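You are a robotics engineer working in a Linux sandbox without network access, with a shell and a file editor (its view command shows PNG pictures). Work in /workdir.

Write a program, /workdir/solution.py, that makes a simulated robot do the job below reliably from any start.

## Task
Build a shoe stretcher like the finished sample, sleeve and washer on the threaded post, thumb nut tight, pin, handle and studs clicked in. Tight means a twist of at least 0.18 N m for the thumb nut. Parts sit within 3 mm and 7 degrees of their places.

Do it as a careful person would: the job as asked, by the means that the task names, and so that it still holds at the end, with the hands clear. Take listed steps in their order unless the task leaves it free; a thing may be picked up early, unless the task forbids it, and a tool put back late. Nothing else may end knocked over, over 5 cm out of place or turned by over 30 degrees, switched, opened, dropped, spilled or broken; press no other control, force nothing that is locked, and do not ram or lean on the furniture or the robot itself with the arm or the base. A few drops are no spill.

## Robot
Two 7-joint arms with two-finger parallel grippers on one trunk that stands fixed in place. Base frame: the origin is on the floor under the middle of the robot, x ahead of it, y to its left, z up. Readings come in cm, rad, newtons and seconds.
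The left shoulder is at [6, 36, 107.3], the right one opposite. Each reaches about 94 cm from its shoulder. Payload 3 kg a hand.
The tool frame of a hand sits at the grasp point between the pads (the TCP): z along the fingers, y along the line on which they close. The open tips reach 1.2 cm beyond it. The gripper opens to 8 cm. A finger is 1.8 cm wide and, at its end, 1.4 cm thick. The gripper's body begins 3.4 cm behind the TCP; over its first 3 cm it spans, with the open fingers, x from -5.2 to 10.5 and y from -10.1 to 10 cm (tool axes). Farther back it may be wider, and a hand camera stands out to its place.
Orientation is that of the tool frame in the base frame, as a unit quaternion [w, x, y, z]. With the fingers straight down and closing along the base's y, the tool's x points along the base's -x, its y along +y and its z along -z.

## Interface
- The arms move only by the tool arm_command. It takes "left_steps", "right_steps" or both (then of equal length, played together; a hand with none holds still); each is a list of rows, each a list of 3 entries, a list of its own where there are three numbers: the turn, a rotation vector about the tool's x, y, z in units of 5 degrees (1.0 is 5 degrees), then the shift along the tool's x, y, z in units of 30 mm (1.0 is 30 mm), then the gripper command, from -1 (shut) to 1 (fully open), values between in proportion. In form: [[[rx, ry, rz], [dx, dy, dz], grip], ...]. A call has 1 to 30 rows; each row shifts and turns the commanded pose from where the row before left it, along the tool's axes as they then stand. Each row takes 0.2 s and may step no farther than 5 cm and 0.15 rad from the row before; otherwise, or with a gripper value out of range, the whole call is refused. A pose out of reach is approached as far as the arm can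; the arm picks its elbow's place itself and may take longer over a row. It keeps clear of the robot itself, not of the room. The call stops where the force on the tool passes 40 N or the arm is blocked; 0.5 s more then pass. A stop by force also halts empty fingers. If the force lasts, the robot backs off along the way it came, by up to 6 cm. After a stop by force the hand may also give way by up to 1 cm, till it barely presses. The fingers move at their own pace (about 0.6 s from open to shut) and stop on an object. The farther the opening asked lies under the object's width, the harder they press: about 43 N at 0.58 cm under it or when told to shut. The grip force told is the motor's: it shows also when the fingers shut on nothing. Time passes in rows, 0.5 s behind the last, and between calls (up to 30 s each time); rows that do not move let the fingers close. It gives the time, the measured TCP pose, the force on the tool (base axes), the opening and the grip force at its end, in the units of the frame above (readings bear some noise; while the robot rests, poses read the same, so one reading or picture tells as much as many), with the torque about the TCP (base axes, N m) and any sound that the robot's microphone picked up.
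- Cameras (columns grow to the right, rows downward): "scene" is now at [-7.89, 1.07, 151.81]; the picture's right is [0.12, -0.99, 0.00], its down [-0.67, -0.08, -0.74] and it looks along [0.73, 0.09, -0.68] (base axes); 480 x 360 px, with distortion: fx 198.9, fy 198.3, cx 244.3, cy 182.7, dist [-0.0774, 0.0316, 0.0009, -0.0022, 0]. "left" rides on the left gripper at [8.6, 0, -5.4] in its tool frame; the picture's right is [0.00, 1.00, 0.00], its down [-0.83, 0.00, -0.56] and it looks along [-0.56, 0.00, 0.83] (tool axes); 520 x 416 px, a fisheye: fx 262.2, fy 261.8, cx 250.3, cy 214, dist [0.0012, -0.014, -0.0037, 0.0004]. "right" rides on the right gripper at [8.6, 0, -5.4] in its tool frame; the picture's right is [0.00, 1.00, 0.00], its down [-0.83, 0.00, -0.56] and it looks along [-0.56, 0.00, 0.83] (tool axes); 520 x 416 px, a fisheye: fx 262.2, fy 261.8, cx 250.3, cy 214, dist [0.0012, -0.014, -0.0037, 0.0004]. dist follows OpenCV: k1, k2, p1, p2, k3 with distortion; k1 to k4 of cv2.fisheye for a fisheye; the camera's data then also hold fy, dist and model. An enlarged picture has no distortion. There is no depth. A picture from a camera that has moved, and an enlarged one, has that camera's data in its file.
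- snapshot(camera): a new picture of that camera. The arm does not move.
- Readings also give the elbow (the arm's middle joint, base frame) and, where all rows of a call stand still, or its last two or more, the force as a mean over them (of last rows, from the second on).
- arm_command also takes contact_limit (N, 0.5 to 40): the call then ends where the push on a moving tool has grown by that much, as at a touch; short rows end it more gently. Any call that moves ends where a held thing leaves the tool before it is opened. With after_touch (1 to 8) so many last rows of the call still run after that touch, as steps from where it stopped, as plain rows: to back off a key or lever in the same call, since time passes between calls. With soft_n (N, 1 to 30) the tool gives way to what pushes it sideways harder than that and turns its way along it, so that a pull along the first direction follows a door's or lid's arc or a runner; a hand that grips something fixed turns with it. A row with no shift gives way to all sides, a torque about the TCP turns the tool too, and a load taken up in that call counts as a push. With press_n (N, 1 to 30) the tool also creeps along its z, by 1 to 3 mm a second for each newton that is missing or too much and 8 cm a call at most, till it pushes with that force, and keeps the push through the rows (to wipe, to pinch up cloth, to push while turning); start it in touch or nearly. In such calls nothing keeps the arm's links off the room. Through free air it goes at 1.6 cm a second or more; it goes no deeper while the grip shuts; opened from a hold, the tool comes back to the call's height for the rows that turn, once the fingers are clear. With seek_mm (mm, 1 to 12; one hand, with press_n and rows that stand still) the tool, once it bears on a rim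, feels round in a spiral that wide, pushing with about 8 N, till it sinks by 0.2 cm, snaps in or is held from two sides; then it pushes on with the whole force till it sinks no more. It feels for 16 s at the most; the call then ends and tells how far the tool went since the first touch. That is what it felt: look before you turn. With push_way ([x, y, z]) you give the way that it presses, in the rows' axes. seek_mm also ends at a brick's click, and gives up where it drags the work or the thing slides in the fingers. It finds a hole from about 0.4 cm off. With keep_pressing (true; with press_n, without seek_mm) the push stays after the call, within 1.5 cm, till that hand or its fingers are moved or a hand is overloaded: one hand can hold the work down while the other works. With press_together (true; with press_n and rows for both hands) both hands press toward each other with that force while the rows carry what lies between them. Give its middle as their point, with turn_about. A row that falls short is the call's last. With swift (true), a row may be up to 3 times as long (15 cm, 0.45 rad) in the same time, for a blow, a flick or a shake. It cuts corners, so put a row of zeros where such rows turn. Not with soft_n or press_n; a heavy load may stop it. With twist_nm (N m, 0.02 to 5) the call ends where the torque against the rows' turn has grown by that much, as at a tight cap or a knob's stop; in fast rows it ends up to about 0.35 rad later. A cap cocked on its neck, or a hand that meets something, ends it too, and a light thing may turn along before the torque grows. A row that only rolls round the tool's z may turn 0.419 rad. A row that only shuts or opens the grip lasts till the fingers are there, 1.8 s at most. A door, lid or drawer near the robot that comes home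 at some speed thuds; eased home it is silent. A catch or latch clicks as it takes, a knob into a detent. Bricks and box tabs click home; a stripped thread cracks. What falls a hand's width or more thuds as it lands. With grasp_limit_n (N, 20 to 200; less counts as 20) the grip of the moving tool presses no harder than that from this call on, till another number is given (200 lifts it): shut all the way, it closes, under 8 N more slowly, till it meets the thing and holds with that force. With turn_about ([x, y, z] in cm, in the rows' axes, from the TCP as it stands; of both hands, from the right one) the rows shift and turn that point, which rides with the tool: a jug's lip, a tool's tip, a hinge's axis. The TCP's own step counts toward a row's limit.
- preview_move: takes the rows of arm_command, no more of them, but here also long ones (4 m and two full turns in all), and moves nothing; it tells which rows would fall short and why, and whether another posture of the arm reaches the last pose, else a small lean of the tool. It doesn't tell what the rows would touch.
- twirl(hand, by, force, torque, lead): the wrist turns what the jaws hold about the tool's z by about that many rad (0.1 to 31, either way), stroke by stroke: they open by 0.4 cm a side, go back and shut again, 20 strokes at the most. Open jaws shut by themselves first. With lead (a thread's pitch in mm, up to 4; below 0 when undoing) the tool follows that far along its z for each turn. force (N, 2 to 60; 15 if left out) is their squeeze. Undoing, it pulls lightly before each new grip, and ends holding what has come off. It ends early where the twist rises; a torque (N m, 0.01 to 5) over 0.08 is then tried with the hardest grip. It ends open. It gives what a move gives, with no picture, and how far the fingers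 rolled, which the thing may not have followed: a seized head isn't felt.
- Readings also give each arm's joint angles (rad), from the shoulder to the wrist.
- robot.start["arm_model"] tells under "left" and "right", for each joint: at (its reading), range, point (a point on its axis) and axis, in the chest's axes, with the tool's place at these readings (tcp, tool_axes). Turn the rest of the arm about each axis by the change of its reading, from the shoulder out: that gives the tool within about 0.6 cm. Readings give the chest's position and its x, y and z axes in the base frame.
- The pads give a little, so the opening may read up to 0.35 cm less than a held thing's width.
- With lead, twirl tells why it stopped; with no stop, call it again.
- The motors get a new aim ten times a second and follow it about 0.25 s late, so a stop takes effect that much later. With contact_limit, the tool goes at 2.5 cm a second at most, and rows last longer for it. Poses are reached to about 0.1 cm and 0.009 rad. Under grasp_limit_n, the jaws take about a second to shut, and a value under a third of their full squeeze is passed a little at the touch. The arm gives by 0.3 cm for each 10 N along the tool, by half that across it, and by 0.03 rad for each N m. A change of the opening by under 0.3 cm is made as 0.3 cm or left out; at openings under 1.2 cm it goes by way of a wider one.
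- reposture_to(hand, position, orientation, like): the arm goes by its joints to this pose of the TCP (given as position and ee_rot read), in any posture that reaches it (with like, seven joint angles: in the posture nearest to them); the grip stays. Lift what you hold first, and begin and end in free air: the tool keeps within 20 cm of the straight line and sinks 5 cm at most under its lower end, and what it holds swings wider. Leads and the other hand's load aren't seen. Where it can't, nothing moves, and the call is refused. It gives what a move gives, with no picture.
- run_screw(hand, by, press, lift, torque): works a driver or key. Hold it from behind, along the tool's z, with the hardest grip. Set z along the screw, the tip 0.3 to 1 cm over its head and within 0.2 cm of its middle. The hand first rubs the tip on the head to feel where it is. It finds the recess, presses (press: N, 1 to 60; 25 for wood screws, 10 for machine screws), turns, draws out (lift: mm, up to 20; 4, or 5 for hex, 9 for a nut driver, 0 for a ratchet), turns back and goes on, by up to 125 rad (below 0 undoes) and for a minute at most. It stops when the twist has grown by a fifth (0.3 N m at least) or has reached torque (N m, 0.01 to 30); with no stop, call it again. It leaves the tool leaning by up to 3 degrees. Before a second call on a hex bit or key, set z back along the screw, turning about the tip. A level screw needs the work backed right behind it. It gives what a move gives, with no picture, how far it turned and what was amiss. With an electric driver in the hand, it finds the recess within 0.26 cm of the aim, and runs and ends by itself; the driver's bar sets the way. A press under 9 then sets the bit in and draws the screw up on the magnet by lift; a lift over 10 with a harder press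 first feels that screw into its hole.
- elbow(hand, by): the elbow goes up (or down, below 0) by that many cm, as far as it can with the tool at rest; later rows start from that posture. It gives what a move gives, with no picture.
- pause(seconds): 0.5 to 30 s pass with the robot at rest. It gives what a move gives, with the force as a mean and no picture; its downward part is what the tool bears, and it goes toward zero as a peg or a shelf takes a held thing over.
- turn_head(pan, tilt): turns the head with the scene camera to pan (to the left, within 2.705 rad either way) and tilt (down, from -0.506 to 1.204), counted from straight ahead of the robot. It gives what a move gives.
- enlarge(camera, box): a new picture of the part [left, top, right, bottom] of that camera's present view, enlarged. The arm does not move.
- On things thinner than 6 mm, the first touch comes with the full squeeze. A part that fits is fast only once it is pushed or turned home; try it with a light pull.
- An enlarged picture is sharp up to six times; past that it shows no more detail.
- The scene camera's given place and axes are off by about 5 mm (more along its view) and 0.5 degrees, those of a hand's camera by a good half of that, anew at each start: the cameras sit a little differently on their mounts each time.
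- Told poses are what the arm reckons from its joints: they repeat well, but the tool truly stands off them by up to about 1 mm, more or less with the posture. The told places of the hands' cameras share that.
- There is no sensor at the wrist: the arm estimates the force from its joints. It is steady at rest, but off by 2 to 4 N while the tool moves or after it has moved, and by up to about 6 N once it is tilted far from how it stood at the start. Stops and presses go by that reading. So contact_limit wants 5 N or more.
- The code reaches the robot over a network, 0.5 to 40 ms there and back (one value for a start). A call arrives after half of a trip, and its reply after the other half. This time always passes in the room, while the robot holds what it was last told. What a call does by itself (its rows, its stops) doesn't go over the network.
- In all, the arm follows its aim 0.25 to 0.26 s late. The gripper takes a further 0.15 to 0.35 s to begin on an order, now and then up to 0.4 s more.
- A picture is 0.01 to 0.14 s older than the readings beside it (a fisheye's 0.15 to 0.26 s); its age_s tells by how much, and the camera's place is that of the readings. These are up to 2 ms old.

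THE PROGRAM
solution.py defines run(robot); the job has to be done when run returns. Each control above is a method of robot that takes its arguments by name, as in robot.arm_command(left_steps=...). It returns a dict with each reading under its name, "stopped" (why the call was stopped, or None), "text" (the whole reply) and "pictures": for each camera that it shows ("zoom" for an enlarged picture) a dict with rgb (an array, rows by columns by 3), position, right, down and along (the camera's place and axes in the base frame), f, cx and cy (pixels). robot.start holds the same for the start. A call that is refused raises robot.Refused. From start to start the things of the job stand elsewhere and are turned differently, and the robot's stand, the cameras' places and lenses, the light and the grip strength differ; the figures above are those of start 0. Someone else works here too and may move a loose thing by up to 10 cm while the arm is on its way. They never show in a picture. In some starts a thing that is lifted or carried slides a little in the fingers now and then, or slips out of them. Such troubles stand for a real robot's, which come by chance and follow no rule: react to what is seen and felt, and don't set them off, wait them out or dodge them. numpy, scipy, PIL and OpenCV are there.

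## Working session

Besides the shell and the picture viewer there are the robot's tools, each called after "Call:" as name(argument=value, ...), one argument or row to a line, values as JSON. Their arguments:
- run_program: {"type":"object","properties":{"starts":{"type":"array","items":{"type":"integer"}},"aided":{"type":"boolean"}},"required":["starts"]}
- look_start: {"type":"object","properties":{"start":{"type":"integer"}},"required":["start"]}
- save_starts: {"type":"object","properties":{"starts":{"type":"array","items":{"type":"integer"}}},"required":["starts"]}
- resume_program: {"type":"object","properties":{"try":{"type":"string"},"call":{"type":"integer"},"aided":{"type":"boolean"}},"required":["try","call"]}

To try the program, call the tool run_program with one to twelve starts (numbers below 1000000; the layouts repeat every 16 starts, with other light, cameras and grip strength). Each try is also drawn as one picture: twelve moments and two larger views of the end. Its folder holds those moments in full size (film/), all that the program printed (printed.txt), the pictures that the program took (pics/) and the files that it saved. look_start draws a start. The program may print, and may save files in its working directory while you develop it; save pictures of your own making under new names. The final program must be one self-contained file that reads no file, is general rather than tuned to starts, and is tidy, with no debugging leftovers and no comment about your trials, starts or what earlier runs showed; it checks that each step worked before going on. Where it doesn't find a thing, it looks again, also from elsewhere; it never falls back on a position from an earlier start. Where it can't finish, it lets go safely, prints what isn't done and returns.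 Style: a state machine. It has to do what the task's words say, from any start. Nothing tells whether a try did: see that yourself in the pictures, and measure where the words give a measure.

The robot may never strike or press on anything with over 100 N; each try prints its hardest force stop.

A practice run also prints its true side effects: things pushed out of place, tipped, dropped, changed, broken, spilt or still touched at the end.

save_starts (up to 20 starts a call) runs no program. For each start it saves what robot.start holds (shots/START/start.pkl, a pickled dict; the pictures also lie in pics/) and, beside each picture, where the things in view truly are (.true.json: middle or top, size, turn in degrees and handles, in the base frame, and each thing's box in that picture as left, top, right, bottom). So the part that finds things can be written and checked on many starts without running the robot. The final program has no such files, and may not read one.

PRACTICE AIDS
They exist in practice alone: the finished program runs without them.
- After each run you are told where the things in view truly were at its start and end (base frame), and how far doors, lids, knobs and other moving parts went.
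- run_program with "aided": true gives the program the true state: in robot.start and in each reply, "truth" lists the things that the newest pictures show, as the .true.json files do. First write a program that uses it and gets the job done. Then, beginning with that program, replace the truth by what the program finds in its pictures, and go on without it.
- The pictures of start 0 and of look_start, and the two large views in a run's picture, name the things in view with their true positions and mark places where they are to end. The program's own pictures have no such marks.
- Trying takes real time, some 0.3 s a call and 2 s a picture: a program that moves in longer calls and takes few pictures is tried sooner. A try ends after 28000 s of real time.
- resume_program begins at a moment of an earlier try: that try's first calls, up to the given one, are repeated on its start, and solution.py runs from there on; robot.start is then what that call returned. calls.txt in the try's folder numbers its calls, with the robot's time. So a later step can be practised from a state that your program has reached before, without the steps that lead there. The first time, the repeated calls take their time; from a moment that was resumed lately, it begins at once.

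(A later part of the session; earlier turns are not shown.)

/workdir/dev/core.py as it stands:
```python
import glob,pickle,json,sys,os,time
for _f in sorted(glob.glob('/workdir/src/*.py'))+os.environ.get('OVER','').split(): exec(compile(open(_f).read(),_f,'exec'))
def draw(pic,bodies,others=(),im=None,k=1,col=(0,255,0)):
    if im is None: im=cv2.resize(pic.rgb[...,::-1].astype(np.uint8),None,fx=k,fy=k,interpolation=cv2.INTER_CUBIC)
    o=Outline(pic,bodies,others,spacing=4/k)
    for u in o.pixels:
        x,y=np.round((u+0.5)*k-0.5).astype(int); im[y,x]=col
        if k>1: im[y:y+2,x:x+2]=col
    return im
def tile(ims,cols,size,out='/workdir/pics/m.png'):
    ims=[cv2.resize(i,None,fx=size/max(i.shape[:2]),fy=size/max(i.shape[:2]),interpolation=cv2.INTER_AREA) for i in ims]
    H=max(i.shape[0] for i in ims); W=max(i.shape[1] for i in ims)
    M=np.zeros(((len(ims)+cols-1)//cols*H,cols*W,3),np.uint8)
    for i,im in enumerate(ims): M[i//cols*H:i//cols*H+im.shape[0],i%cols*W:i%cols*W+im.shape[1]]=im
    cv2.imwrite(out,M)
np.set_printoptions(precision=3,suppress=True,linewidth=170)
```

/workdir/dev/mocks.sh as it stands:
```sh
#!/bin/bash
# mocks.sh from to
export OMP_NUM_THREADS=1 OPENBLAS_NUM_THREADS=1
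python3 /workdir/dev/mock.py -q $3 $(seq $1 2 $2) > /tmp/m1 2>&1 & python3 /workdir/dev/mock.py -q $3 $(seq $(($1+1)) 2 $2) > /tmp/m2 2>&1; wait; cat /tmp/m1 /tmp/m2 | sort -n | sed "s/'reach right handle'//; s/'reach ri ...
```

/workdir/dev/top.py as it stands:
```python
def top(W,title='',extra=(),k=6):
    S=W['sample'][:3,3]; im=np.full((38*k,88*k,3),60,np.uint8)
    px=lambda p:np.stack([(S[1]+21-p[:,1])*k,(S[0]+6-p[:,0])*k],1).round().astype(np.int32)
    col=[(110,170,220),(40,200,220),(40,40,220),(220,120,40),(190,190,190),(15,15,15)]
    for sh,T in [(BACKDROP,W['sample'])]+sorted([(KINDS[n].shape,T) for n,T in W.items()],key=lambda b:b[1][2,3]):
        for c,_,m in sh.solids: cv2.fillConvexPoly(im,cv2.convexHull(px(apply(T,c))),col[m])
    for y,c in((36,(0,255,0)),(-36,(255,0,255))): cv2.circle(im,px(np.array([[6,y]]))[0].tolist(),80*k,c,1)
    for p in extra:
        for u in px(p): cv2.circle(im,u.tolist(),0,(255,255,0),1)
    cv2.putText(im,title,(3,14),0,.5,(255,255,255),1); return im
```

View /workdir/pics/m.png

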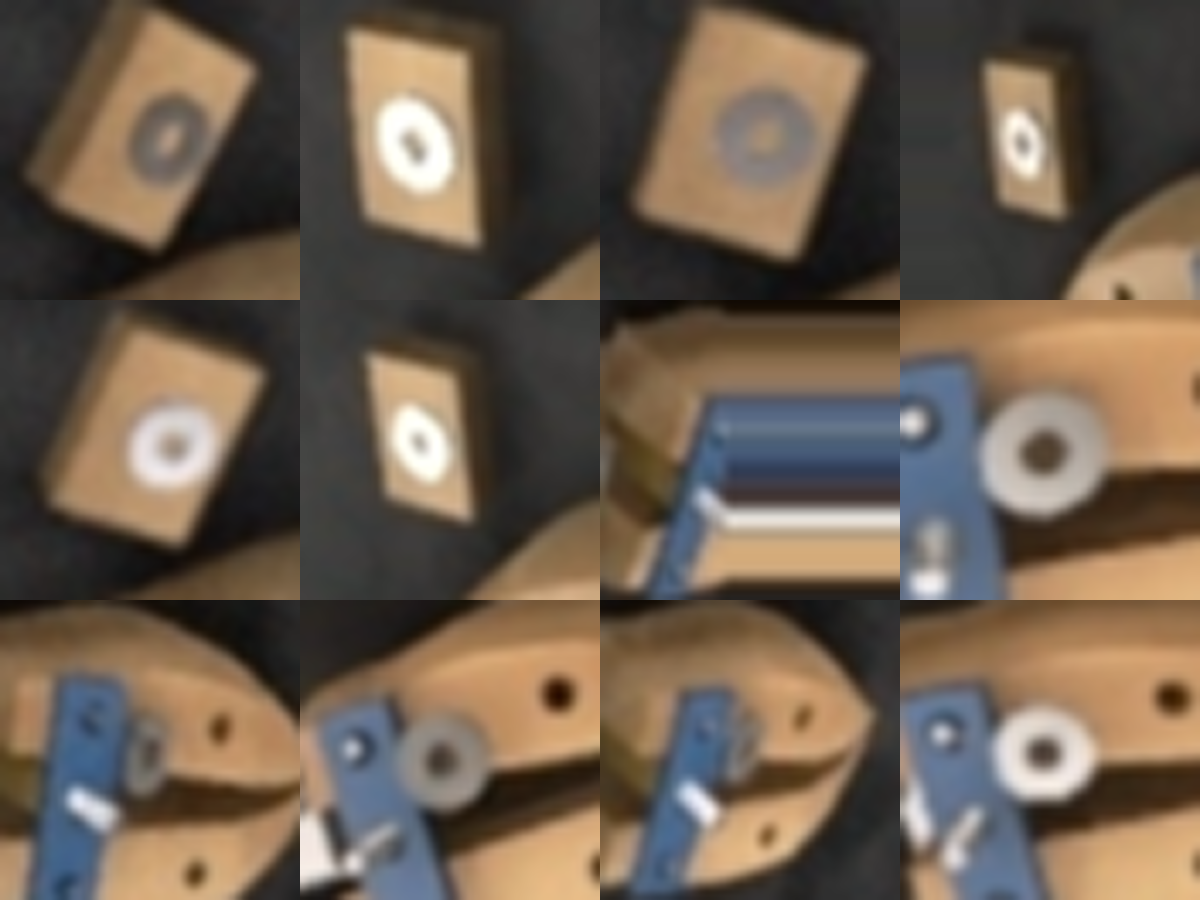

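```bash
cd /workdir && ps aux | grep -c "mock.py" ; ps aux | grep "mock" | head; pkill -f mock.py; pkill -f mocks.sh; tail -5 /tmp/m1 /tmp/m2; wc -l src/*.py
```

```text
1
agent     9178  0.0  0.0   4320  2628 ?        S    11:35   0:00 grep mock
    16 src/00_head.py
    85 src/10_geometry.py
   163 src/20_shapes.py
   290 src/25_parts.py
   259 src/30_vision.py
   147 src/32_search.py
    64 src/35_chain.py
    52 src/38_clearance.py
   229 src/40_arm.py
   187 src/50_bench.py
   391 src/60_planner.py
   543 src/80_job.py
  2426 totaltail: option used in invalid context -- 5
```

```bash
cd /workdir && cat src/32_search.py src/50_bench.py
```

```text
# ---------------------------------------------------------------- search by colour

CELL, LAYER, LAYERS = 0.25, 0.5, 12


def colour_maps(picture):
    """For each material, how well every pixel of a whole picture suits it."""
    rgb = cv2.GaussianBlur(picture.rgb, (0, 0), 0.7)
    width, height = picture.size
    greys = rgb[(np.ptp(rgb, axis=2) < 0.22 * rgb.max(2)) & (rgb.max(2) < 245)]
    white = np.average(greys, 0, greys.max(1) ** 4)
    r, g, b = np.moveaxis(rgb * white.mean() / white + 4, 2, 0)
    table = np.percentile(g[20:height // 2, width // 5:-width // 5], 40)

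    def over(value, low, high):
        return np.clip((value - low) / (high - low), 0, 1)

    hue = (g - b) / np.maximum(r - b, 1)
    warm = over(1 - b / r, 0.12, 0.24) * over(hue, 0.33, 0.45) * over(r / table, 0.8, 1.2)
    warm = np.maximum(warm, 0.9 * over(np.minimum(r, g) / np.percentile(r, 99.95), 0.82, 0.9))
    red = over(1 - g / r, 0.35, 0.48) * over(hue, 0.33, 0.2)
    blue = over(1 - r / b, 0.2, 0.32)
    grey = over(np.abs(r - b) / np.maximum(r, b), 0.26, 0.14)
    return np.stack([warm, warm, red, blue, grey * over(g / table, 1.35, 1.9),
                     grey * over(g / table, 2.4, 1.7)], 2).astype(np.float32)


@functools.lru_cache(maxsize=None)
def top_view(kind, rest):
    """Points on the upper side of a resting thing with their materials and weights,
    and points round it with the material that should not show there."""
    corners = apply(kind.lies[rest], kind.shape.corners)
    low, high = corners.min(0), corners.max(0)
    grid = np.stack(np.meshgrid(np.arange(low[0] - 0.9, high[0] + 1, 0.2),
                                np.arange(low[1] - 0.9, high[1] + 1, 0.2),
                                np.arange(high[2], low[2] - 0.1, -0.1), indexing="ij"), 3)
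    solid = kind.shape.probe(apply(inverse(kind.lies[rest]), grid.reshape(-1, 3)), 0.04)
    solid = solid.reshape(grid.shape[:3])
    first = (*np.indices(solid.shape[:2]), (solid >= 0).argmax(2))
    filled = solid[first] >= 0
    points, materials = grid[first][filled], solid[first][filled]
    away = cv2.distanceTransform(np.uint8(~filled), cv2.DIST_L2, 3)
    random = np.random.default_rng(0)
    ring = random.permutation(grid[first][(away > 2.2) & (away < 3.3)])[:40]
    distances = np.linalg.norm(ring[:, None, :2] - points[:, :2], axis=2)
    ring[:, 2] = (points[:, 2] * (distances < 2)).max(1)
    rarity = np.bincount(materials)[materials] ** -0.5
    chosen = random.choice(len(points), 70, p=rarity / rarity.sum())
    telling = materials != BLACK
    return points[chosen], materials[chosen], ring, materials[telling][distances[:, telling].argmin(1)]


def paint(picture, bodies):
    """For each material, the pixels of the picture that the bodies cover with it."""
    masks = np.zeros((BLACK + 1, *picture.rgb.shape[:2]), np.uint8)
    for shape, T in bodies:
        for k, (corners, _, material) in enumerate(shape.solids):
            pixels = picture.project(apply(T, np.vstack([corners, shape.points[shape.owners == k]])))
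            outline = cv2.convexHull(pixels.round().astype(np.int32))
            cv2.fillConvexPoly(masks[material], outline, 1)
            cv2.polylines(masks[material], [outline], True, 1, 2)
    masks[[WOOD, BRASS]] = masks[WOOD] | masks[BRASS]
    return masks > 0


class Overview:
    """The colours of whole pictures, laid out over the table in layers of height."""

    def __init__(self, pictures):
        eyes = np.array([picture.camera[:2, 3] for picture in pictures])
        self.origin = eyes.min(0) - (22, 40)
        xs, ys = (np.arange(a, b, CELL) for a, b in zip(self.origin, eyes.max(0) + (46, 40)))
        heights = TABLE + LAYER * np.arange(LAYERS)
        grid = np.stack(np.meshgrid(heights, xs, ys, indexing="ij"), 3)[..., [1, 2, 0]]
        self.layers = np.zeros(grid.shape[:3] + (BLACK + 1,), np.float32)
        self.views = []
        for picture in pictures:
            pixels = picture.project(grid).astype(np.float32)
            lens = np.zeros(picture.rgb.shape[:2], np.float32)
            cv2.circle(lens, picture.centre.astype(int).tolist(), int(picture.focal[0]), 1, -1)
            weight = (30 / np.linalg.norm(grid - picture.camera[:3, 3], axis=3)) ** 8
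            lens[paint(picture, picture.hand + picture.load).any(0)] = 0
            weight *= sample(lens, pixels) * picture.holds(pixels, 0)
            self.views.append((picture, colour_maps(picture), pixels, weight))

    def lay_out(self, materials, known):
        """Fills the layers for some materials. Known bodies never count against a
        material, as they may hide it, nor for their own."""
        self.layers[:] = 0
        total = 1e-9 + sum(view[3] for view in self.views)
        for picture, colours, pixels, weight in self.views:
            covered = paint(picture, known)
            for material in materials:
                image = colours[..., material].copy()
                image[covered[material] | (covered.any(0) & (image < 0.4))] = 0.4
                self.layers[..., material] += sample(image, pixels) * weight / total

    def look_up(self, cells, points, materials):
        """The layers' values at points that are counted from each of the cells."""
        steps = np.round(points / (CELL, CELL, LAYER)).astype(int)
        strides = np.array(self.layers.strides) // self.layers.itemsize
        offsets = steps[:, :2] @ strides[1:3] + np.clip(steps[:, 2], 0, LAYERS - 1) * strides[0]
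        return self.layers.take((cells @ strides[1:3])[:, None] + offsets + materials, mode="clip")

    def rate(self, kind, rest, cells, move):
        """How well the colours suit a thing that is moved so from each of the cells."""
        points, materials, ring, ring_materials = top_view(kind, rest)
        ring = apply(move, ring)
        around = np.minimum(self.look_up(cells, ring, ring_materials),
                            self.look_up(cells, ring * (1, 1, 0), ring_materials))
        return self.look_up(cells, apply(move, points), materials).mean(1) - 0.7 * around.mean(1)

    def placements(self, kind, rest, lift, bench):
        """Ratings and poses for a thing that rests in one way, so high above the table."""
        points, materials, _, _ = top_view(kind, rest)
        main = np.bincount(materials[materials != BLACK]).argmax()
        own = points[materials == main]
        anchor = own[np.linalg.norm(own - own.mean(0), axis=1).argmin()] + Z * lift
        stride = 1 if kind.shape.radius < 3 else 2
        layer = self.layers[min(round(anchor[2] / LAYER), LAYERS - 1), ::stride, ::stride, main]
        cells = np.argwhere(layer > 0.41) * stride
        places = np.column_stack([self.origin + cells * CELL, np.full(len(cells), TABLE)])
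        free = bench.vacant(places + Z * (anchor[2] - 0.05))
        if lift:
            free &= touches(places + Z * lift, bench.bodies(), kind.shape.radius / 2)
        cells, places = cells[free], places[free]
        period = 2 * np.pi / (kind.turns if abs(kind.lies[rest][2, 2]) > 0.99 else 1)
        for yaw in np.arange(0, period, min(0.6 / kind.shape.radius, 0.27)):
            move = flat(0, 0, lift, yaw) @ pose(-anchor * (1, 1, 0))
            rating = self.rate(kind, rest, cells, move)
            for k in np.argsort(-rating)[:60]:
                if rating[k] > 0.33:
                    yield rating[k], pose(places[k]) @ move @ kind.lies[rest]

    def candidates(self, kind, bench, lifts):
        """The likeliest poses of a thing among those on the bench, each with its rating."""
        self.lay_out({material for _, _, material in kind.shape.solids}, bench.bodies("backdrop"))
        reach, result = 0.5 * min(kind.shape.radius, 4), []
        for rest in range(len(kind.lies)):
            found = [entry for lift in lifts for entry in self.placements(kind, rest, lift, bench)]
            found.sort(key=lambda entry: -entry[0])
            marks = np.array([np.hstack([apply(T, kind.shape.middle), reach * T[:3, 2],
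                                         reach * (kind.turns < 3) * T[:3, 0]]) for _, T in found])
            result += [found[k] for k in distinct(np.arange(len(found)), marks, 1.1, 2 + 6 // len(kind.lies))]
        return sorted(result, key=lambda entry: -entry[0])



# ---------------------------------------------------------------- the bench


class Bench:
    """Where things are, as last seen."""

    def __init__(self):
        self.lying = {}      # poses in the base frame
        self.fitted = {}     # poses in the frame's axes
        self.extent = None   # the corners of an area that is known to be table

    def place_of(self, name):
        if name in self.fitted:
            return self.lying["frame"] @ self.fitted[name]
        return self.lying[name]

    def group(self, name):
        """A thing with all that goes along with it, in its own axes."""
        along = self.fitted.items() if name == "frame" else ()
        return [(KINDS[name].shape, SAME)] + [(KINDS[part].shape, T) for part, T in along]

    def look_of(self, name):
        """The kind that a thing now looks like."""
        if name == "frame":
            return stage(next((part for part in PARTS if part not in self.fitted), None))
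        if name == "peg block":
            return stocked_block(*(part for part in ("washer", "pin", "right stud", "left stud")
                                   if part not in self.fitted))
        return KINDS[name]

    def bodies(self, *but):
        """Shapes and poses of everything but the named things."""
        names = [name for name in self.lying if name not in but]
        if "frame" in names:
            names += [name for name in self.fitted if name not in but]
        bodies = [(KINDS[name].shape, self.place_of(name)) for name in names]
        if "sample" in names and "backdrop" not in but:
            bodies.append((BACKDROP, self.lying["sample"]))
        return bodies

    def brink(self, points, width):
        """How far the points lie in a strip along the table's open edges, or beyond it."""
        x, y, _ = apply(inverse(self.lying["sample"]), points).T
        return np.maximum(width - np.minimum(x - TABLE_FRONT[0][0], TABLE_FRONT[1][1] - y), 0)

    def vacant(self, points):
        """Which points lie over the table in front of the sample, and in no known thing."""
        free = ~touches(points, self.bodies(), 0.1)
        if "sample" in self.lying:
            free &= in_box(apply(inverse(self.lying["sample"]), points)[:, :2], *TABLE_FRONT)
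        return free

    def fit(self, name, T):
        self.lying.pop(name, None)
        self.fitted[name] = T

    def unfit(self, name, T):
        self.fitted.pop(name, None)
        self.lying[name] = T

    def measure_extent(self):
        """The table reaches at least as far as the things on it, in the sample's axes."""
        bodies = placed(inverse(self.lying["sample"]), self.bodies("backdrop"))
        corners = np.vstack([apply(T, shape.corners)[:, :2] for shape, T in bodies])
        self.extent = corners.min(0), np.array([0.0, corners[:, 1].max()])

    def record(self, name, seen, expected):
        """Notes a pose; a thing that rests just as expected keeps that height and tilt."""
        level = pose((*seen[:2, 3], expected[2, 3]),
                     (turn(Z * yaw_of(seen @ inverse(expected))) @ expected)[:3, :3])
        rise, tilt = apart(level, seen)
        self.lying[name] = level if rise < 0.4 and tilt < 0.04 else seen

    def propped(self, name, *but):
        """Whether a loose thing lies on another one or leans on it."""
        points = apply(raised(self.lying[name], -0.3), KINDS[name].shape.points)
        return touches(points, self.bodies(name, *but), -0.05).any()

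    def bed(self, name):
        """Puts a thing at just the height at which it lies on what is under it, if that is near."""
        points, rises = apply(self.lying[name], KINDS[name].shape.points), np.linspace(-0.5, 0.5, 51)
        if abs(points[:, 2].min() - TABLE) > 0.03 and name in PARTS:
            sunk = clashes(points + np.outer(rises, Z)[:, None], self.bodies(name), -0.005)
            if sunk[0] and not sunk[-1]:
                self.lying[name] = raised(self.lying[name], rises[np.flatnonzero(sunk)[-1] + 1])


def shown(picture, points, others):
    """The share of the points that a picture shows."""
    inside = picture.holds(picture.project(points))
    return (inside & ~hidden(points, picture.camera[:3, 3], picture.hand + picture.load + others)).mean()


class Search:
    """Looks for things on the table from where the hands' cameras are now."""

    ORDER = ("sample", "peg block", "frame", "right toe", "left toe", "heel", "bridge",
             "rest block", "right stud", "left stud", "handle", "nut", "sleeve", "pin", "washer")
    FAINT = ("sample", "peg block", "frame", "pin")  # many of their edges hardly show

    def __init__(self, bench, arms):
        self.bench, self.arms = bench, arms
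        self.wholes = [arm.snapshot() for arm in arms]
        self.zooms = []

    def overview(self):
        return Overview(self.wholes)

    def pictures_of(self, points):
        """Enlarged pictures of the points from the cameras that see them well."""
        worth = [shown(whole, points, self.bench.bodies()) * whole.scale(points.mean(0))
                 for whole in self.wholes]
        for arm, whole, value in zip(self.arms, self.wholes, worth):
            if value > max(0.85 * max(worth), 0.5):
                inside = points[whole.holds(whole.project(points))]
                size = max(np.ptp(points, axis=0).max(), 4)
                taken = [zoom for owner, zoom in self.zooms
                         if owner is arm and zoom.holds(zoom.project(inside)).mean() > 0.97
                         and zoom.scale(points[0]) * size > 90]
                if not taken:
                    taken = [arm.zoom(inside)]
                    self.zooms.append((arm, taken[0]))
                yield taken[0]

    def examine(self, name, guess, perched):
        """Fits a thing near a guess; gives its pose and how surely it is there."""
        kind, look, others = KINDS[name], self.bench.look_of(name).shape, self.bench.bodies()
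        sights = [(picture, [(look, SAME)], picture.hand + picture.load + others)
                  for picture in self.pictures_of(apply(guess, look.points[::7]))]
        leeways = [kind.resting_leeway(guess, 0.4, 0.05)]
        if perched:
            leeways = [kind.leeway(guess, 0.45, (12, 12, 8)), kind.leeway(guess, 0.25, (7, 7, 3))]
        for leeway in leeways:
            fit = Fit(sights, guess, apply(guess, kind.shape.middle), leeway)
            guess = fit.pose
        upper = apply(fit.pose, kind.shape.points[kind.shape.points[:, 2] >= 0])
        possible = touches(upper, others, -0.3).mean() < 0.05 and upper[:, 2].min() > TABLE - 0.6
        return kind.squared(fit.pose), possible * fit.support * min(1.0, 0.5 + 1.5 * fit.seen)

    def guesses(self, name, last, perched):
        """Where a thing may be: where it last was, where it is kept, where its colours show."""
        if last is not None:
            yield 1.0, last
        for holder, T in HOMES.get(name, ()):
            if holder in self.bench.lying:
                home = self.bench.lying[holder] @ T
                top = apply(home, [Z * (KINDS[name].shape.high[2] - 0.2)])
                if home[2, 3] > TABLE - 0.5 and not touches(top, self.bench.bodies(holder), 0).any():
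                    yield 1.0, home
        lifts = (0, 0.8, 2.0, 3.0) if perched else (0,)
        yield from self.overview.candidates(self.bench.look_of(name), self.bench, lifts)

    def find(self, name, bar, last=None, perched=False):
        """Puts a thing on the bench if it is seen more surely than the bar. A perched
        thing may lie on others or lean on them."""
        best, allowance = None, 0.08 * (name in self.FAINT)
        for rating, guess in self.guesses(name, last, perched):
            if 0.75 + 0.25 * rating > bar:
                seen, merit = self.examine(name, guess, perched)
                certainty = 0.75 * merit + 0.25 * rating + allowance
                if self.bench.extent and certainty < 0.8: note("    tried", name, "%.2f %.2f" % (rating, merit), seen[:3, 3], seen[2, :3], perched)  #DEV
                if certainty > bar:
                    best, bar = (seen, guess), certainty
                    if rating == 1.0 and bar > 0.8:
                        break
        if best is not None:
            note("  found", name, "%.2f" % bar, best[0][:3, 3], round(np.degrees(yaw_of(best[0]))), "up", best[0][2, :3], perched)  #DEV
            self.bench.record(name, *best)
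        return best is not None

    def renew(self, needed):
        """Looks for everything anew, the plainest first; names the needed things that are missing."""
        bench = self.bench
        last, bench.lying = bench.lying, {}
        names = [name for name in self.ORDER if name not in bench.fitted]
        for bar, perched in ((0.76, False), (0.74, True), (0.68, False)):
            for name in names:
                if name not in bench.lying and (not perched or name in PARTS and name in needed):
                    self.find(name, bar, last.get(name), perched)
        missing = [name for name in names if name not in bench.lying]
        bench.lying.update({name: last[name] for name in missing if name in last})
        for name in bench.lying:
            bench.bed(name)
        return [name for name in missing if name in needed]
```

```bash
cd /workdir && cat src/80_job.py
```

```text
# ---------------------------------------------------------------- the job

ATTEMPTS = 12                 # moves and searches allowed for one part
SURVEY_SHIFTS = ((0, 0, 0), (-5, -9, -3), (-2, 8, 3), (-9, 0, 2))
# Where to try next, along the tool's x and y, when a part lands on a rim.
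NUDGES = [(0, 0)] + [(side * x, side * y) for x, y in (
    (0.13, 0), (0.06, 0.11), (-0.06, 0.11), (0.28, 0), (0, 0.25), (0.2, 0.17), (-0.2, 0.17)) for side in (1, -1)]
TIGHT_TWIST, LEAST_TWIST = 0.35, 0.24
PITCH_MM, SEATED = 1.0, 0.16


def twist_told(stop):
    """The twist at which a twirl ended, from the reason that it gives."""
    if slipped := re.search(r"at about ([\d.]+) N m", stop or ""):
        return float(slipped[1])
    return TIGHT_TWIST if "rose to the torque" in (stop or "") else 0.0


class Job:
    """The state machine. Each state is a method that returns the next one."""

    def __init__(self, robot):
        readings = dict(robot.start)
        self.arms = [Arm(robot, side, readings) for side in ("left", "right")]
        self.bench = Bench()
        self.planner = Planner(self.bench, self.arms)
        self.todo, self.attempts = list(PARTS), 0
        self.shifts = itertools.cycle(SURVEY_SHIFTS)
        self.move = None       # the move under way
        self.frame = None      # the frame's pose as the working hand last saw it
        self.seat = None       # where in the frame's axes the held part is to go
        self.helper = None     # the arm that holds the rail
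        self.nut_tight = False

    def run(self):
        state = self.begin
        while state:
            note("==", state.__name__)  #DEV
            try:
                state = state()
            except Setback as setback:
                print(f"{state.__name__}: {setback}")
                note("SETBACK", setback)  #DEV
                self.attempts += 1
                state = self.recover if self.attempts < ATTEMPTS else self.finish

    # ---- states

    def begin(self):
        for arm in self.arms:
            arm.calibrate()
        return self.find_sample

    def find_sample(self):
        """Looks from high up for the sample, which tells where the work lies."""
        self.work_with(self.arms[0])
        for y, x in itertools.product((18, 32, 4), (60, 46, 72)):
            self.arm.travel(pose((x, y, TABLE + 32)) @ DOWN, [])
            if Search(self.bench, [self.arm]).find("sample", 0.72):
                return self.survey
        raise Setback("the sample is not to be seen")

    def survey(self):
        """Looks over the table with both hands, each time from other places."""
        bench, shift = self.bench, next(self.shifts)
        for arm in sorted(self.arms, key=lambda arm: arm is not self.arm):
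            x, y, z = bench.lying["sample"][:3, 3] + (-14, -1.5 if arm.side == "left" else -45.5, 24)
            arm.opening = WIDEST
            arm.travel(pose(np.add((min(x, 76), y, z), shift)) @ DOWN, bench.bodies())
            if not arm.calibrated:
                arm.calibrate()
        first = bench.extent is None and self.attempts < 2
        needed = KINDS if first else ("frame", self.todo[0], self.move and self.move.name)
        if missing := Search(bench, self.arms).renew(needed):
            raise Setback("not found: " + ", ".join(missing))
        if bench.extent is None:
            bench.measure_extent()
            self.planner.choose_site()
        return self.choose

    def choose(self):
        self.attempts += 1
        if not self.todo or self.attempts > ATTEMPTS:
            return self.finish
        part = self.todo[0]
        if part not in self.bench.lying and part not in self.bench.fitted:
            return self.survey
        move = self.planner.next_move(part)
        if move is None:
            raise Setback(f"there is no way to put the {part} on")
        self.move = move
        note("plan", move.name, move.arm.side, "grasp", next((i for i, g in enumerate(self.kind.grasps) if g is move.grasp), -1), "cost 0", "to", move.goal and move.goal[0][:3, 3])  #DEV
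        self.work_with(move.arm)
        return self.fetch

    def fetch(self):
        """Looks closely at a thing and takes hold of it."""
        name, arm, grasp, expected, goal = self.move
        bench, points = self.bench, apply(expected, KINDS[name].shape.points[::3])
        arm.opening = grasp.width and self.free_opening(expected @ grasp.tool, grasp.width)
        hover = arm.lifted(expected @ grasp.tool, points[:, 2].max() + 0.8)
        pictures = self.observe(hover, self.frame_points(expected, 5.0) if name in bench.fitted else points)
        if name in bench.fitted:
            self.seat = nearest(pose(self.kind.seat) @ self.kind.alike, inverse(bench.lying["frame"]) @ expected)
            self.locate_frame(pictures, points.mean(0))
        seen = self.locate(name, expected, pictures)
        distance, angle = apart(seen @ grasp.tool, expected @ grasp.tool)
        if distance > 0.8 or angle > 0.3:
            return self.choose
        self.move = self.move._replace(origin=seen)
        if not grasp.width:
            return self.drag
        if name == "nut" and name in bench.fitted:
            return self.steady
        self.take(seen)
        if name in bench.fitted:
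            return self.insert if self.kind.way[2] else self.slide
        return self.present if goal is None else self.set_down

    def drag(self):
        """Slides a part that cannot be gripped to a freer place, under the shut fingertips."""
        name, arm, grasp, origin, (goal, _) = self.move
        arm.settle(raised(origin @ grasp.tool, 0.6), 0.08)
        arm.feel(raised(origin @ grasp.tool, -0.4))
        arm.bear_down(7, arm.pose, arm.pose, pose((goal - origin)[:3, 3] * (1, 1, 0)) @ arm.pose, step=0.35)
        arm.move(arm.lifted(arm.pose, CLEAR), step=1.2)
        self.bench.lying[name] = goal
        return self.survey

    def set_down(self):
        let_go, resting = self.move.goal
        self.put(let_go)
        self.bench.lying[self.move.name] = resting
        if self.move.name == "frame":
            self.planner.site = None
        self.locate(self.move.name, resting, [self.arm.zoom(apply(resting, self.kind.shape.corners))])
        return self.choose

    def present(self):
        """Brings the held part to the frame and looks closely at both."""
        kind, arm = self.kind, self.arm
        self.frame = self.bench.lying["frame"]
        self.seat = self.planner.seat_for(self.move.name, arm)
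        entrance = self.frame @ kind.before_seat(kind.entry / 2)
        hover = arm.lifted(self.tool_at(kind.entry + 1.0), TABLE + 0.4)
        self.locate_frame(self.observe(hover, self.frame_points(entrance, 4.5)), entrance[:3, 3])
        self.look_in_hand(0.03)
        return self.insert if kind.way[2] else self.slide

    def insert(self):
        """Lowers the held part onto its pegs or into its hole."""
        kind, arm = self.kind, self.arm
        self.bench.fit(self.move.name, self.seat)
        for nudge in NUDGES:
            aside = pose(nudge @ np.array([np.cross(Z, arm.pose[:3, 1]), arm.pose[:3, 1]]))
            arm.settle(aside @ self.tool_at(min(self.way_left, kind.entry + 0.25)))
            depth = self.free_depth()
            note("  aligned", (inverse(self.frame @ self.seat) @ arm.pose @ arm.hold.pose)[:3, 3], "depth %.2f" % depth)  #DEV
            touched = arm.feel(aside @ self.tool_at(depth - 0.05))
            note("  down", (inverse(self.frame @ self.seat) @ arm.pose @ arm.hold.pose)[:3, 3], arm.force)  #DEV
            if kind.fastening == "click" and self.way_left < 0 and not touched:
                arm.feel(raised(arm.pose, -0.4))
                arm.let_up()
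            if self.way_left < -0.33:
                self.bench.unfit(self.move.name, self.move.origin)
                raise Setback(f"the {self.move.name} has missed its hole")
            engaged = self.way_left < kind.loose + 0.1
            if engaged and can_press(kind, arm.pose, self.seat):
                return self.press
            if touched:
                arm.let_up()
            if engaged:
                return self.release
            arm.move(raised(arm.pose, 0.35), step=0.3)
            self.look_in_hand(0.03)
        raise Setback(f"the {self.move.name} does not go on")

    def slide(self):
        """Pushes the held part along the rail up to the stop, just above the table."""
        arm = self.arm
        self.bench.fit(self.move.name, self.seat)
        arm.settle(raised(self.tool_at(min(self.way_left, self.kind.entry + 0.4)), 0.05))
        for lift in (0.05, 0.15, -0.02):
            arm.feel(raised(self.tool_at(-0.25), lift), step=0.35)
            note("  slid", (inverse(self.frame @ self.seat) @ arm.pose @ arm.hold.pose)[:3, 3], arm.force)  #DEV
            if self.way_left < 0.05:
                return self.release
        raise Setback(f"the {self.move.name} does not slide home")

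    def press(self):
        """Presses the held part in till it clicks. A pin that does not click first
        takes the heel along to its stop, where the holes meet."""
        arm = self.arm
        for force in (16, 25):
            arm.bear_down(force, *[arm.pose] * 8)
            note("  pressed", force, "%.2f" % self.way_left, self.arm.force)  #DEV
            arm.let_up()
            if self.fastened:
                return self.release
            if self.move.name == "pin" and force < 20 and self.way_left > 0.3:
                arm.feel(pose(0.3 * self.frame[:3, 1]) @ arm.pose)
        return self.push

    def push(self):
        """Pushes a part in with shut fingertips, where it slid in the grip."""
        arm = self.arm
        self.let_go()
        arm.grip(0)
        tip = (0.85 * np.clip(-8 * arm.pose[2, 0], -1, 1), 0, 1.2)
        top = apply(self.frame @ self.seat, Z * (self.kind.shape.high[2] - 0.1))
        target = pose(top - apply(arm.pose, tip)) @ arm.pose
        arm.settle(raised(target, min(arm.pose[2, 3] - target[2, 3], 1.5)))
        arm.feel(target)
        arm.bear_down(29, *[arm.pose] * 10)
        arm.let_up()
        arm.move(arm.lifted(arm.pose, CLEAR))
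        return self.check

    def steady(self):
        """The other hand takes hold of the rail's end, so that the frame cannot turn."""
        bench, site = self.bench, self.bench.lying["frame"]
        helper = self.helper = self.planner.nut_arms(site)[1]
        grasp = RAIL_HOLDS[self.planner.rail_costs(site, bench.bodies("frame")).argmin()]
        helper.opening = grasp.width + ROOMY
        helper.travel(raised(site @ grasp.tool, 2.2), bench.bodies() + [(TURNING_ROOM, site)])
        picture = helper.zoom(self.frame_points(helper.pose, 8.0))
        fit = Fit([(picture, assembly("nut"), picture.hand + bench.bodies("frame"))], site,
                  helper.pose[:3, 3], freedom((0.3, 0.3, 0.03), (0.1, 0.1, 1.5)))
        note("  rail sup %.2f seen %.2f" % (fit.support, fit.seen), (fit.pose @ grasp.tool - site @ grasp.tool)[:3, 3])  #DEV
        show("rail", fit.sights, fit.pose)  #DEV
        tool = (fit.pose if fit.support > 0.5 else site) @ grasp.tool
        helper.settle(raised(tool, 1.4), 0.08)
        helper.settle(tool, 0.08)
        helper.grip(0)
        if abs(helper.gap - grasp.width) > 0.4:
            raise Setback("the fingers did not close on the rail")
        return self.tighten

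    def tighten(self):
        """Starts the nut on its thread, runs it down, and turns it till it has held the twist three times."""
        arm, start = self.arm, self.arm.pose
        self.grip_nut(start)
        arm.bear_down(8, *[arm.pose] * 3)
        arm.bear_down(8, arm.pose @ turn(Z * np.pi / 2), twist_nm=TIGHT_TWIST)
        arm.let_up()
        self.grip_nut_anew(start)
        heights, held = [self.way_left], 0
        while held < 3:
            if len(heights) > 14 or (len(heights) > 3 and heights[-1] > max(heights[-3] - 0.1, SEATED)):
                raise Setback("the nut does not get tight")
            turns, squeeze = (1, 45) if heights[-1] < SEATED / 2 else (2, 20)
            arm.hold = None
            stop = arm.call("twirl", hand=arm.side, by=2 * np.pi * turns, lead=PITCH_MM,
                            force=squeeze, torque=TIGHT_TWIST)
            self.grip_nut_anew(start)
            heights.append(self.way_left)
            held += heights[-1] < SEATED and twist_told(stop) >= LEAST_TWIST
            note("  twist %.2f nut left %.2f" % (twist_told(stop), self.way_left), "frame", self.frame[:3, 3], "%.1f" % np.degrees(yaw_of(self.frame)), "tcp", arm.pose[:3, 3])  #DEV
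        self.nut_tight = True
        return self.release

    def release(self):
        self.let_go()
        self.free_helper()
        return self.check if self.fastened else self.choose

    def check(self):
        """Sees whether the part sits where it belongs."""
        name, kind = self.move.name, self.kind
        expected = self.frame @ self.seat
        pictures = [self.arm.zoom(self.frame_points(expected @ pose(kind.shape.middle), 6.0))]
        self.locate_frame(pictures, expected[:3, 3])
        expected = self.frame @ self.seat
        seen = self.locate(name, expected, pictures, kind.leeway(
            expected, 0.04 + 0.2 * np.abs(kind.way), (0.7, 0.7, 12 if name == "nut" else 2), self.frame))
        left = kind.way_left(inverse(self.frame) @ seen)
        askew = apart(seen, expected)[1] if kind.turns < 12 else angle_between(seen[:3, 2], Z)
        note("CHECK", name, "left %.2f askew %.1f" % (left, np.degrees(askew)), self.fastened)  #DEV
        if left < 0.2 and askew < np.radians(5.5) and self.fastened:
            self.bench.fit(name, self.seat)
            self.todo.remove(name)
            self.attempts = 0
            for arm in self.arms:
                arm.heard = ""
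        return self.choose

    def recover(self):
        if self.move:
            self.planner.failed.append(self.move)
        self.free_hand()
        return self.survey if "sample" in self.bench.lying else self.find_sample

    def finish(self):
        with contextlib.suppress(Setback):
            self.free_hand()
        for arm in sorted(self.arms, key=lambda arm: arm is not self.arm):
            with contextlib.suppress(Setback):
                arm.travel(arm.parking, self.bench.bodies())
        print("Not done: " + ", ".join(self.todo) if self.todo else "The shoe stretcher is built.")

    # ---- the move under way

    @property
    def kind(self):
        return KINDS[self.move.name]

    @property
    def way_left(self):
        return self.kind.way_left(inverse(self.frame) @ self.arm.pose @ self.arm.hold.pose)

    @property
    def fastened(self):
        if self.kind.fastening == "click":
            return any(word in arm.heard for arm in self.arms for word in ("snap", "click"))
        return self.kind.fastening is None or self.nut_tight

    def tool_at(self, distance):
        """The tool's pose that has the held part at a distance before its seat."""
        return (self.frame @ pose(np.multiply(self.kind.way, distance)) @ self.seat
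                @ inverse(self.arm.hold.pose))

    def free_depth(self):
        """How near to its seat the hand can bring the held part."""
        depths, bodies = np.linspace(0, self.kind.loose, 7), self.bench.bodies(self.move.name)
        tools = np.array([self.tool_at(depth - 0.2) for depth in depths])
        blocked = clashes(spread(tools, HAND_POINTS), bodies, 0.3)
        blocked |= fingers_clash(tools, np.full(7, self.arm.gap + TIGHT), bodies, stroke=TIGHT - 0.2)
        return depths[min(blocked.sum(), 6)]

    def free_opening(self, tool, width):
        """The widest useful opening for which the fingers have room."""
        openings = width + np.array([TIGHT, 0.7, 1.0, ROOMY])
        blocked = fingers_clash(np.array([raised(tool, 0.15)] * 4), openings + 0.3,
                                self.bench.bodies(self.move.name))
        return min(openings[max(3 - blocked.sum(), 0)], WIDEST)

    # ---- looking

    def frame_points(self, place, reach):
        """Points on the frame and its parts near a place."""
        points = np.vstack([apply(T, shape.points[::3])
                            for shape, T in placed(self.frame, self.bench.group("frame"))])
        return points[np.linalg.norm(points[:, :2] - place[:2, 3], axis=1) < reach]

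    def vantage(self, hover, points):
        """A pose near another from which the camera sees the points well, at a new angle.
        What the hand holds stays over the table."""
        arm, middle = self.arm, points.mean(0)
        tools = np.array([pose(shift) @ arm.lifted(hover, CLEAR)
                          for shift in lathe([(3, 0), (6, 0), (9, 0)], sides=8)])
        tools = tools[np.isfinite(strain(arm, tools))
                      & ~clashes(spread(tools, HAND_POINTS), self.bench.bodies(), 2.0)
                      & ~clashes(spread(tools, arm.tip_points()), self.bench.bodies(), 0.5)]

        def worth(T):
            picture = arm.aim(arm.lens, T)
            sight = picture.camera[:3, 3] - middle
            parallax = angle_between(sight, (hover @ arm.mount)[:3, 3] - middle)
            risk = self.bench.brink(apply(T @ arm.hold.pose, self.kind.shape.middle), 7.0) if arm.hold else 0
            return shown(picture, points[::3], []) ** 2 * (min(parallax, 0.7) + unit(sight)[2]) - 0.15 * risk

        return max(tools, key=worth, default=arm.lifted(hover, CLEAR))

    def observe(self, hover, points):
        """Goes to a pose by way of a second view, with a picture of the points from each."""
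        pictures = []
        for T in (self.vantage(hover, points), hover):
            self.arm.travel(T, self.bench.bodies(self.move.name if self.arm.hold else None))
            pictures.append(self.arm.zoom(points))
        return pictures

    def locate(self, name, expected, pictures, usual=None):
        """Finds a thing near where it is expected, and notes it on the bench."""
        bench, kind = self.bench, KINDS[name]
        sights = [(picture, bench.group(name), picture.hand + bench.bodies(name)) for picture in pictures]
        if usual is None:
            usual = (kind.leeway(expected, 0.2, 3) if name in bench.fitted
                     else kind.resting_leeway(expected, 0.3, 0.1))
        fit = best_fit(sights, expected, apply(expected, kind.shape.middle), usual,
                       kind.leeway(expected, 0.6, min(7, 30 / kind.shape.radius)))
        for twin in [fit.pose @ T for T in kind.twins if name in bench.lying]:
            if apply(twin, kind.shape.corners)[:, 2].min() > TABLE - 0.8:
                other = Fit(sights, twin, fit.pivot, usual)
                if other.evidence > fit.evidence + 15:
                    note("    twin", other.evidence, fit.evidence)  #DEV
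                    fit, expected = other, twin
        seen = kind.squared(fit.pose)
        note("  see", name, "sup %.2f seen %.2f" % (fit.support, fit.seen), fit.pose[:3, 3], "moved", (fit.pose - expected)[:3, 3], np.degrees(rotvec(fit.pose @ inverse(expected))).round(1))  #DEV
        show("see_" + name, sights, fit.pose)  #DEV
        if fit.support < 0.52:
            bench.unfit(name, expected)
            raise Setback(f"the {name} is not where it was expected")
        if name in bench.lying:
            bench.record(name, seen, expected)
            bench.bed(name)
        elif kind.on_its_way(inverse(self.frame) @ seen):
            bench.fit(name, inverse(self.frame) @ seen)
        else:
            bench.unfit(name, seen)
            raise Setback(f"the {name} lies beside its place")
        return seen

    def locate_frame(self, pictures, pivot):
        """Finds the frame, with the parts that are done, near where it last was."""
        bench, kind, expected = self.bench, KINDS["frame"], self.bench.lying["frame"]
        others = bench.bodies("frame", self.move.name)
        if self.move.name in bench.fitted:
            others.append((self.kind.shape, bench.place_of(self.move.name)))
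        sights = [(picture, assembly(self.todo[0]), picture.hand + picture.load + others)
                  for picture in pictures]
        guess = expected if len(pictures) > 1 else self.frame
        rise = 0.1 if len(pictures) > 1 else 0.01
        fit = best_fit(sights, guess, pivot, kind.leeway(guess, (0.25, 0.25, rise), (0.15, 0.15, 1.5)),
                       kind.leeway(guess, (0.9, 0.9, rise), (0.15, 0.15, 7)))
        note("  frame sup %.2f seen %.2f" % (fit.support, fit.seen), fit.pose[:3, 3], "moved", (fit.pose - guess)[:3, 3], np.degrees(rotvec(fit.pose @ inverse(guess))).round(1))  #DEV
        show("frame", sights, fit.pose)  #DEV
        if fit.support < 0.56:
            raise Setback("the frame is not where it was")
        self.frame = fit.pose
        bench.lying["frame"] = flat(*fit.pose[:2, 3], TABLE, yaw_of(fit.pose))

    def look_in_hand(self, doubt):
        """Sees how the held thing sits in the fingers, unless something hides it; it may have slid."""
        arm, kind, hold = self.arm, self.kind, self.arm.hold
        picture = arm.zoom(apply(arm.pose @ hold.pose, kind.shape.corners), margin=16)
        tool, guess, others = picture.tool, picture.tool @ hold.pose, self.bench.bodies(self.move.name)
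        if hidden(apply(guess, kind.shape.points[::5]), picture.camera[:3, 3], others).mean() > 0.6:
            return
        sights = [(picture, hold.group, picture.hand + others)]
        fit = best_fit(sights, guess, apply(tool, Z * PAD_MIDDLE),
                       kind.leeway(guess, (doubt, doubt, 0.03), 20 * doubt, tool),
                       kind.leeway(guess, (0.35, 0.08, 0.35), (2, 8, 3), tool))
        note("  in hand sup %.2f seen %.2f" % (fit.support, fit.seen), "moved", (inverse(tool) @ fit.pose - hold.pose)[:3, 3], np.degrees(rotvec(inverse(tool) @ fit.pose @ inverse(hold.pose))).round(1), "gap", arm.gap)  #DEV
        show("hand", sights, fit.pose)  #DEV
        if fit.support < 0.42:
            raise Setback(f"the {self.move.name} does not sit in the fingers as it should")
        hold.pose = inverse(tool) @ fit.pose

    # ---- handling

    def work_with(self, arm):
        """Gets the other arm out of the way."""
        for other in self.arms:
            if other is not arm and apart(other.pose, other.parking)[0] > 3:
                other.travel(other.parking, self.bench.bodies())
        self.arm = arm

    def take(self, place):
        """Comes down on a thing and grips it. A part that is only laid aside may sit as it will."""
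        arm, grasp = self.arm, self.move.grasp
        tool = place @ grasp.tool
        arm.settle(raised(tool, arm.pose[2, 3] - tool[2, 3]), 0.08)
        arm.feel(raised(tool, -0.15 * grasp.shallow), step=0.15 if grasp.shallow else 0.3)
        if arm.pose[2, 3] > tool[2, 3] + 0.3:
            raise Setback(f"the fingers met something above the {self.move.name}")
        if grasp.shallow:
            arm.let_up()
        roughly = self.move.goal is not None and self.move.name in PARTS
        self.close_on(place, grasp.width if roughly else 0.55)
        if not roughly:
            self.look_in_hand(0.08)

    def close_on(self, place, give=0.55):
        """Shuts the fingers, which centre the thing and square it between them."""
        arm, grasp = self.arm, self.move.grasp
        arm.grip(0)
        if not -give < arm.gap - grasp.width < 0.4 or arm.gap < 0.15:
            raise Setback(f"the fingers did not close on the {self.move.name}")
        off = inverse(arm.pose) @ place @ grasp.tool
        note("  closed, off", off[:3, 3], "gap", arm.gap, "of", grasp.width, arm.readings[arm.side + "_finger_force"])  #DEV
        arm.hold = Hold(self.bench.group(self.move.name), pose(off[:3, 3] * (1, 0, 1))
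                        @ turn(rotvec(off) * Y) @ inverse(grasp.tool), arm.gap)

    def put(self, place):
        """Sets the held thing down gently and lets go."""
        arm = self.arm
        above = max(TABLE + 3.0 - apply(place, self.kind.shape.corners)[:, 2].min(), 1.0)
        arm.travel(raised(place, above) @ inverse(arm.hold.pose), self.bench.bodies(self.move.name))
        with contextlib.suppress(Setback):
            self.look_in_hand(0.08)
        if not arm.hold:
            raise Setback("the part left the fingers")
        tool = place @ inverse(arm.hold.pose)
        arm.settle(raised(tool, above - 0.4))
        arm.feel(raised(tool, 0.1 if self.move.grasp.shallow else -0.05), step=0.2)
        self.let_go()

    def let_go(self):
        """Opens the fingers as far as there is room and draws the hand up."""
        arm = self.arm
        arm.hold = None
        arm.grip(self.free_opening(arm.pose, arm.gap + 0.08))
        arm.move(arm.lifted(arm.pose, CLEAR), step=1.2)

    def free_helper(self):
        helper, self.helper = self.helper, None
        if helper:
            helper.grip(RAIL_HOLDS[0].width + ROOMY)
            helper.travel(helper.parking, self.bench.bodies())

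    def free_hand(self):
        """Empties the working hand safely and raises it."""
        arm = self.arm
        self.free_helper()
        if arm.hold:
            name, origin = self.move.name, self.move.origin
            engaged = name in self.bench.fitted and self.way_left < self.kind.entry - 0.3
            if not engaged and apart(arm.pose @ arm.hold.pose, origin)[0] > 0.5:
                self.bench.unfit(name, origin)
                self.put(origin)
        if arm.opening == 0:
            self.let_go()
        arm.move(arm.lifted(arm.pose, CLEAR), step=1.2)

    # ---- the nut

    def grip_nut(self, start):
        """Sees how far down the nut is, and grips it by the two flats that suit the start pose."""
        arm, grasp = self.arm, self.move.grasp
        pictures = [arm.zoom(self.frame_points(self.frame, 3.5))]
        self.locate_frame(pictures, self.frame[:3, 3])
        seen = self.locate("nut", self.frame @ self.bench.fitted["nut"], pictures,
                           freedom((0.03, 0.03, 0.2), (0.5, 0.5, 10)))
        level = flat(*seen[:2, 3], max(seen[2, 3], self.frame[2, 3] + self.kind.seat[2]), yaw_of(seen))
        place = nearest(level @ self.kind.alike, start @ inverse(grasp.tool))
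        arm.settle(place @ grasp.tool, 0.06)
        self.close_on(place)

    def grip_nut_anew(self, start):
        """Opens, rolls the hand back to the start pose and grips the nut again."""
        arm, grasp = self.arm, self.move.grasp
        arm.hold = None
        arm.grip(grasp.width + ROOMY)
        felt = inverse(self.frame) @ arm.pose @ inverse(grasp.tool)
        self.bench.fit("nut", flat(0, 0, felt[2, 3], yaw_of(felt)))
        arm.move(pose(arm.pose[:3, 3] + Z * 0.3, start[:3, :3]))
        self.grip_nut(start)


def run(robot):
    Job(robot).run()
```

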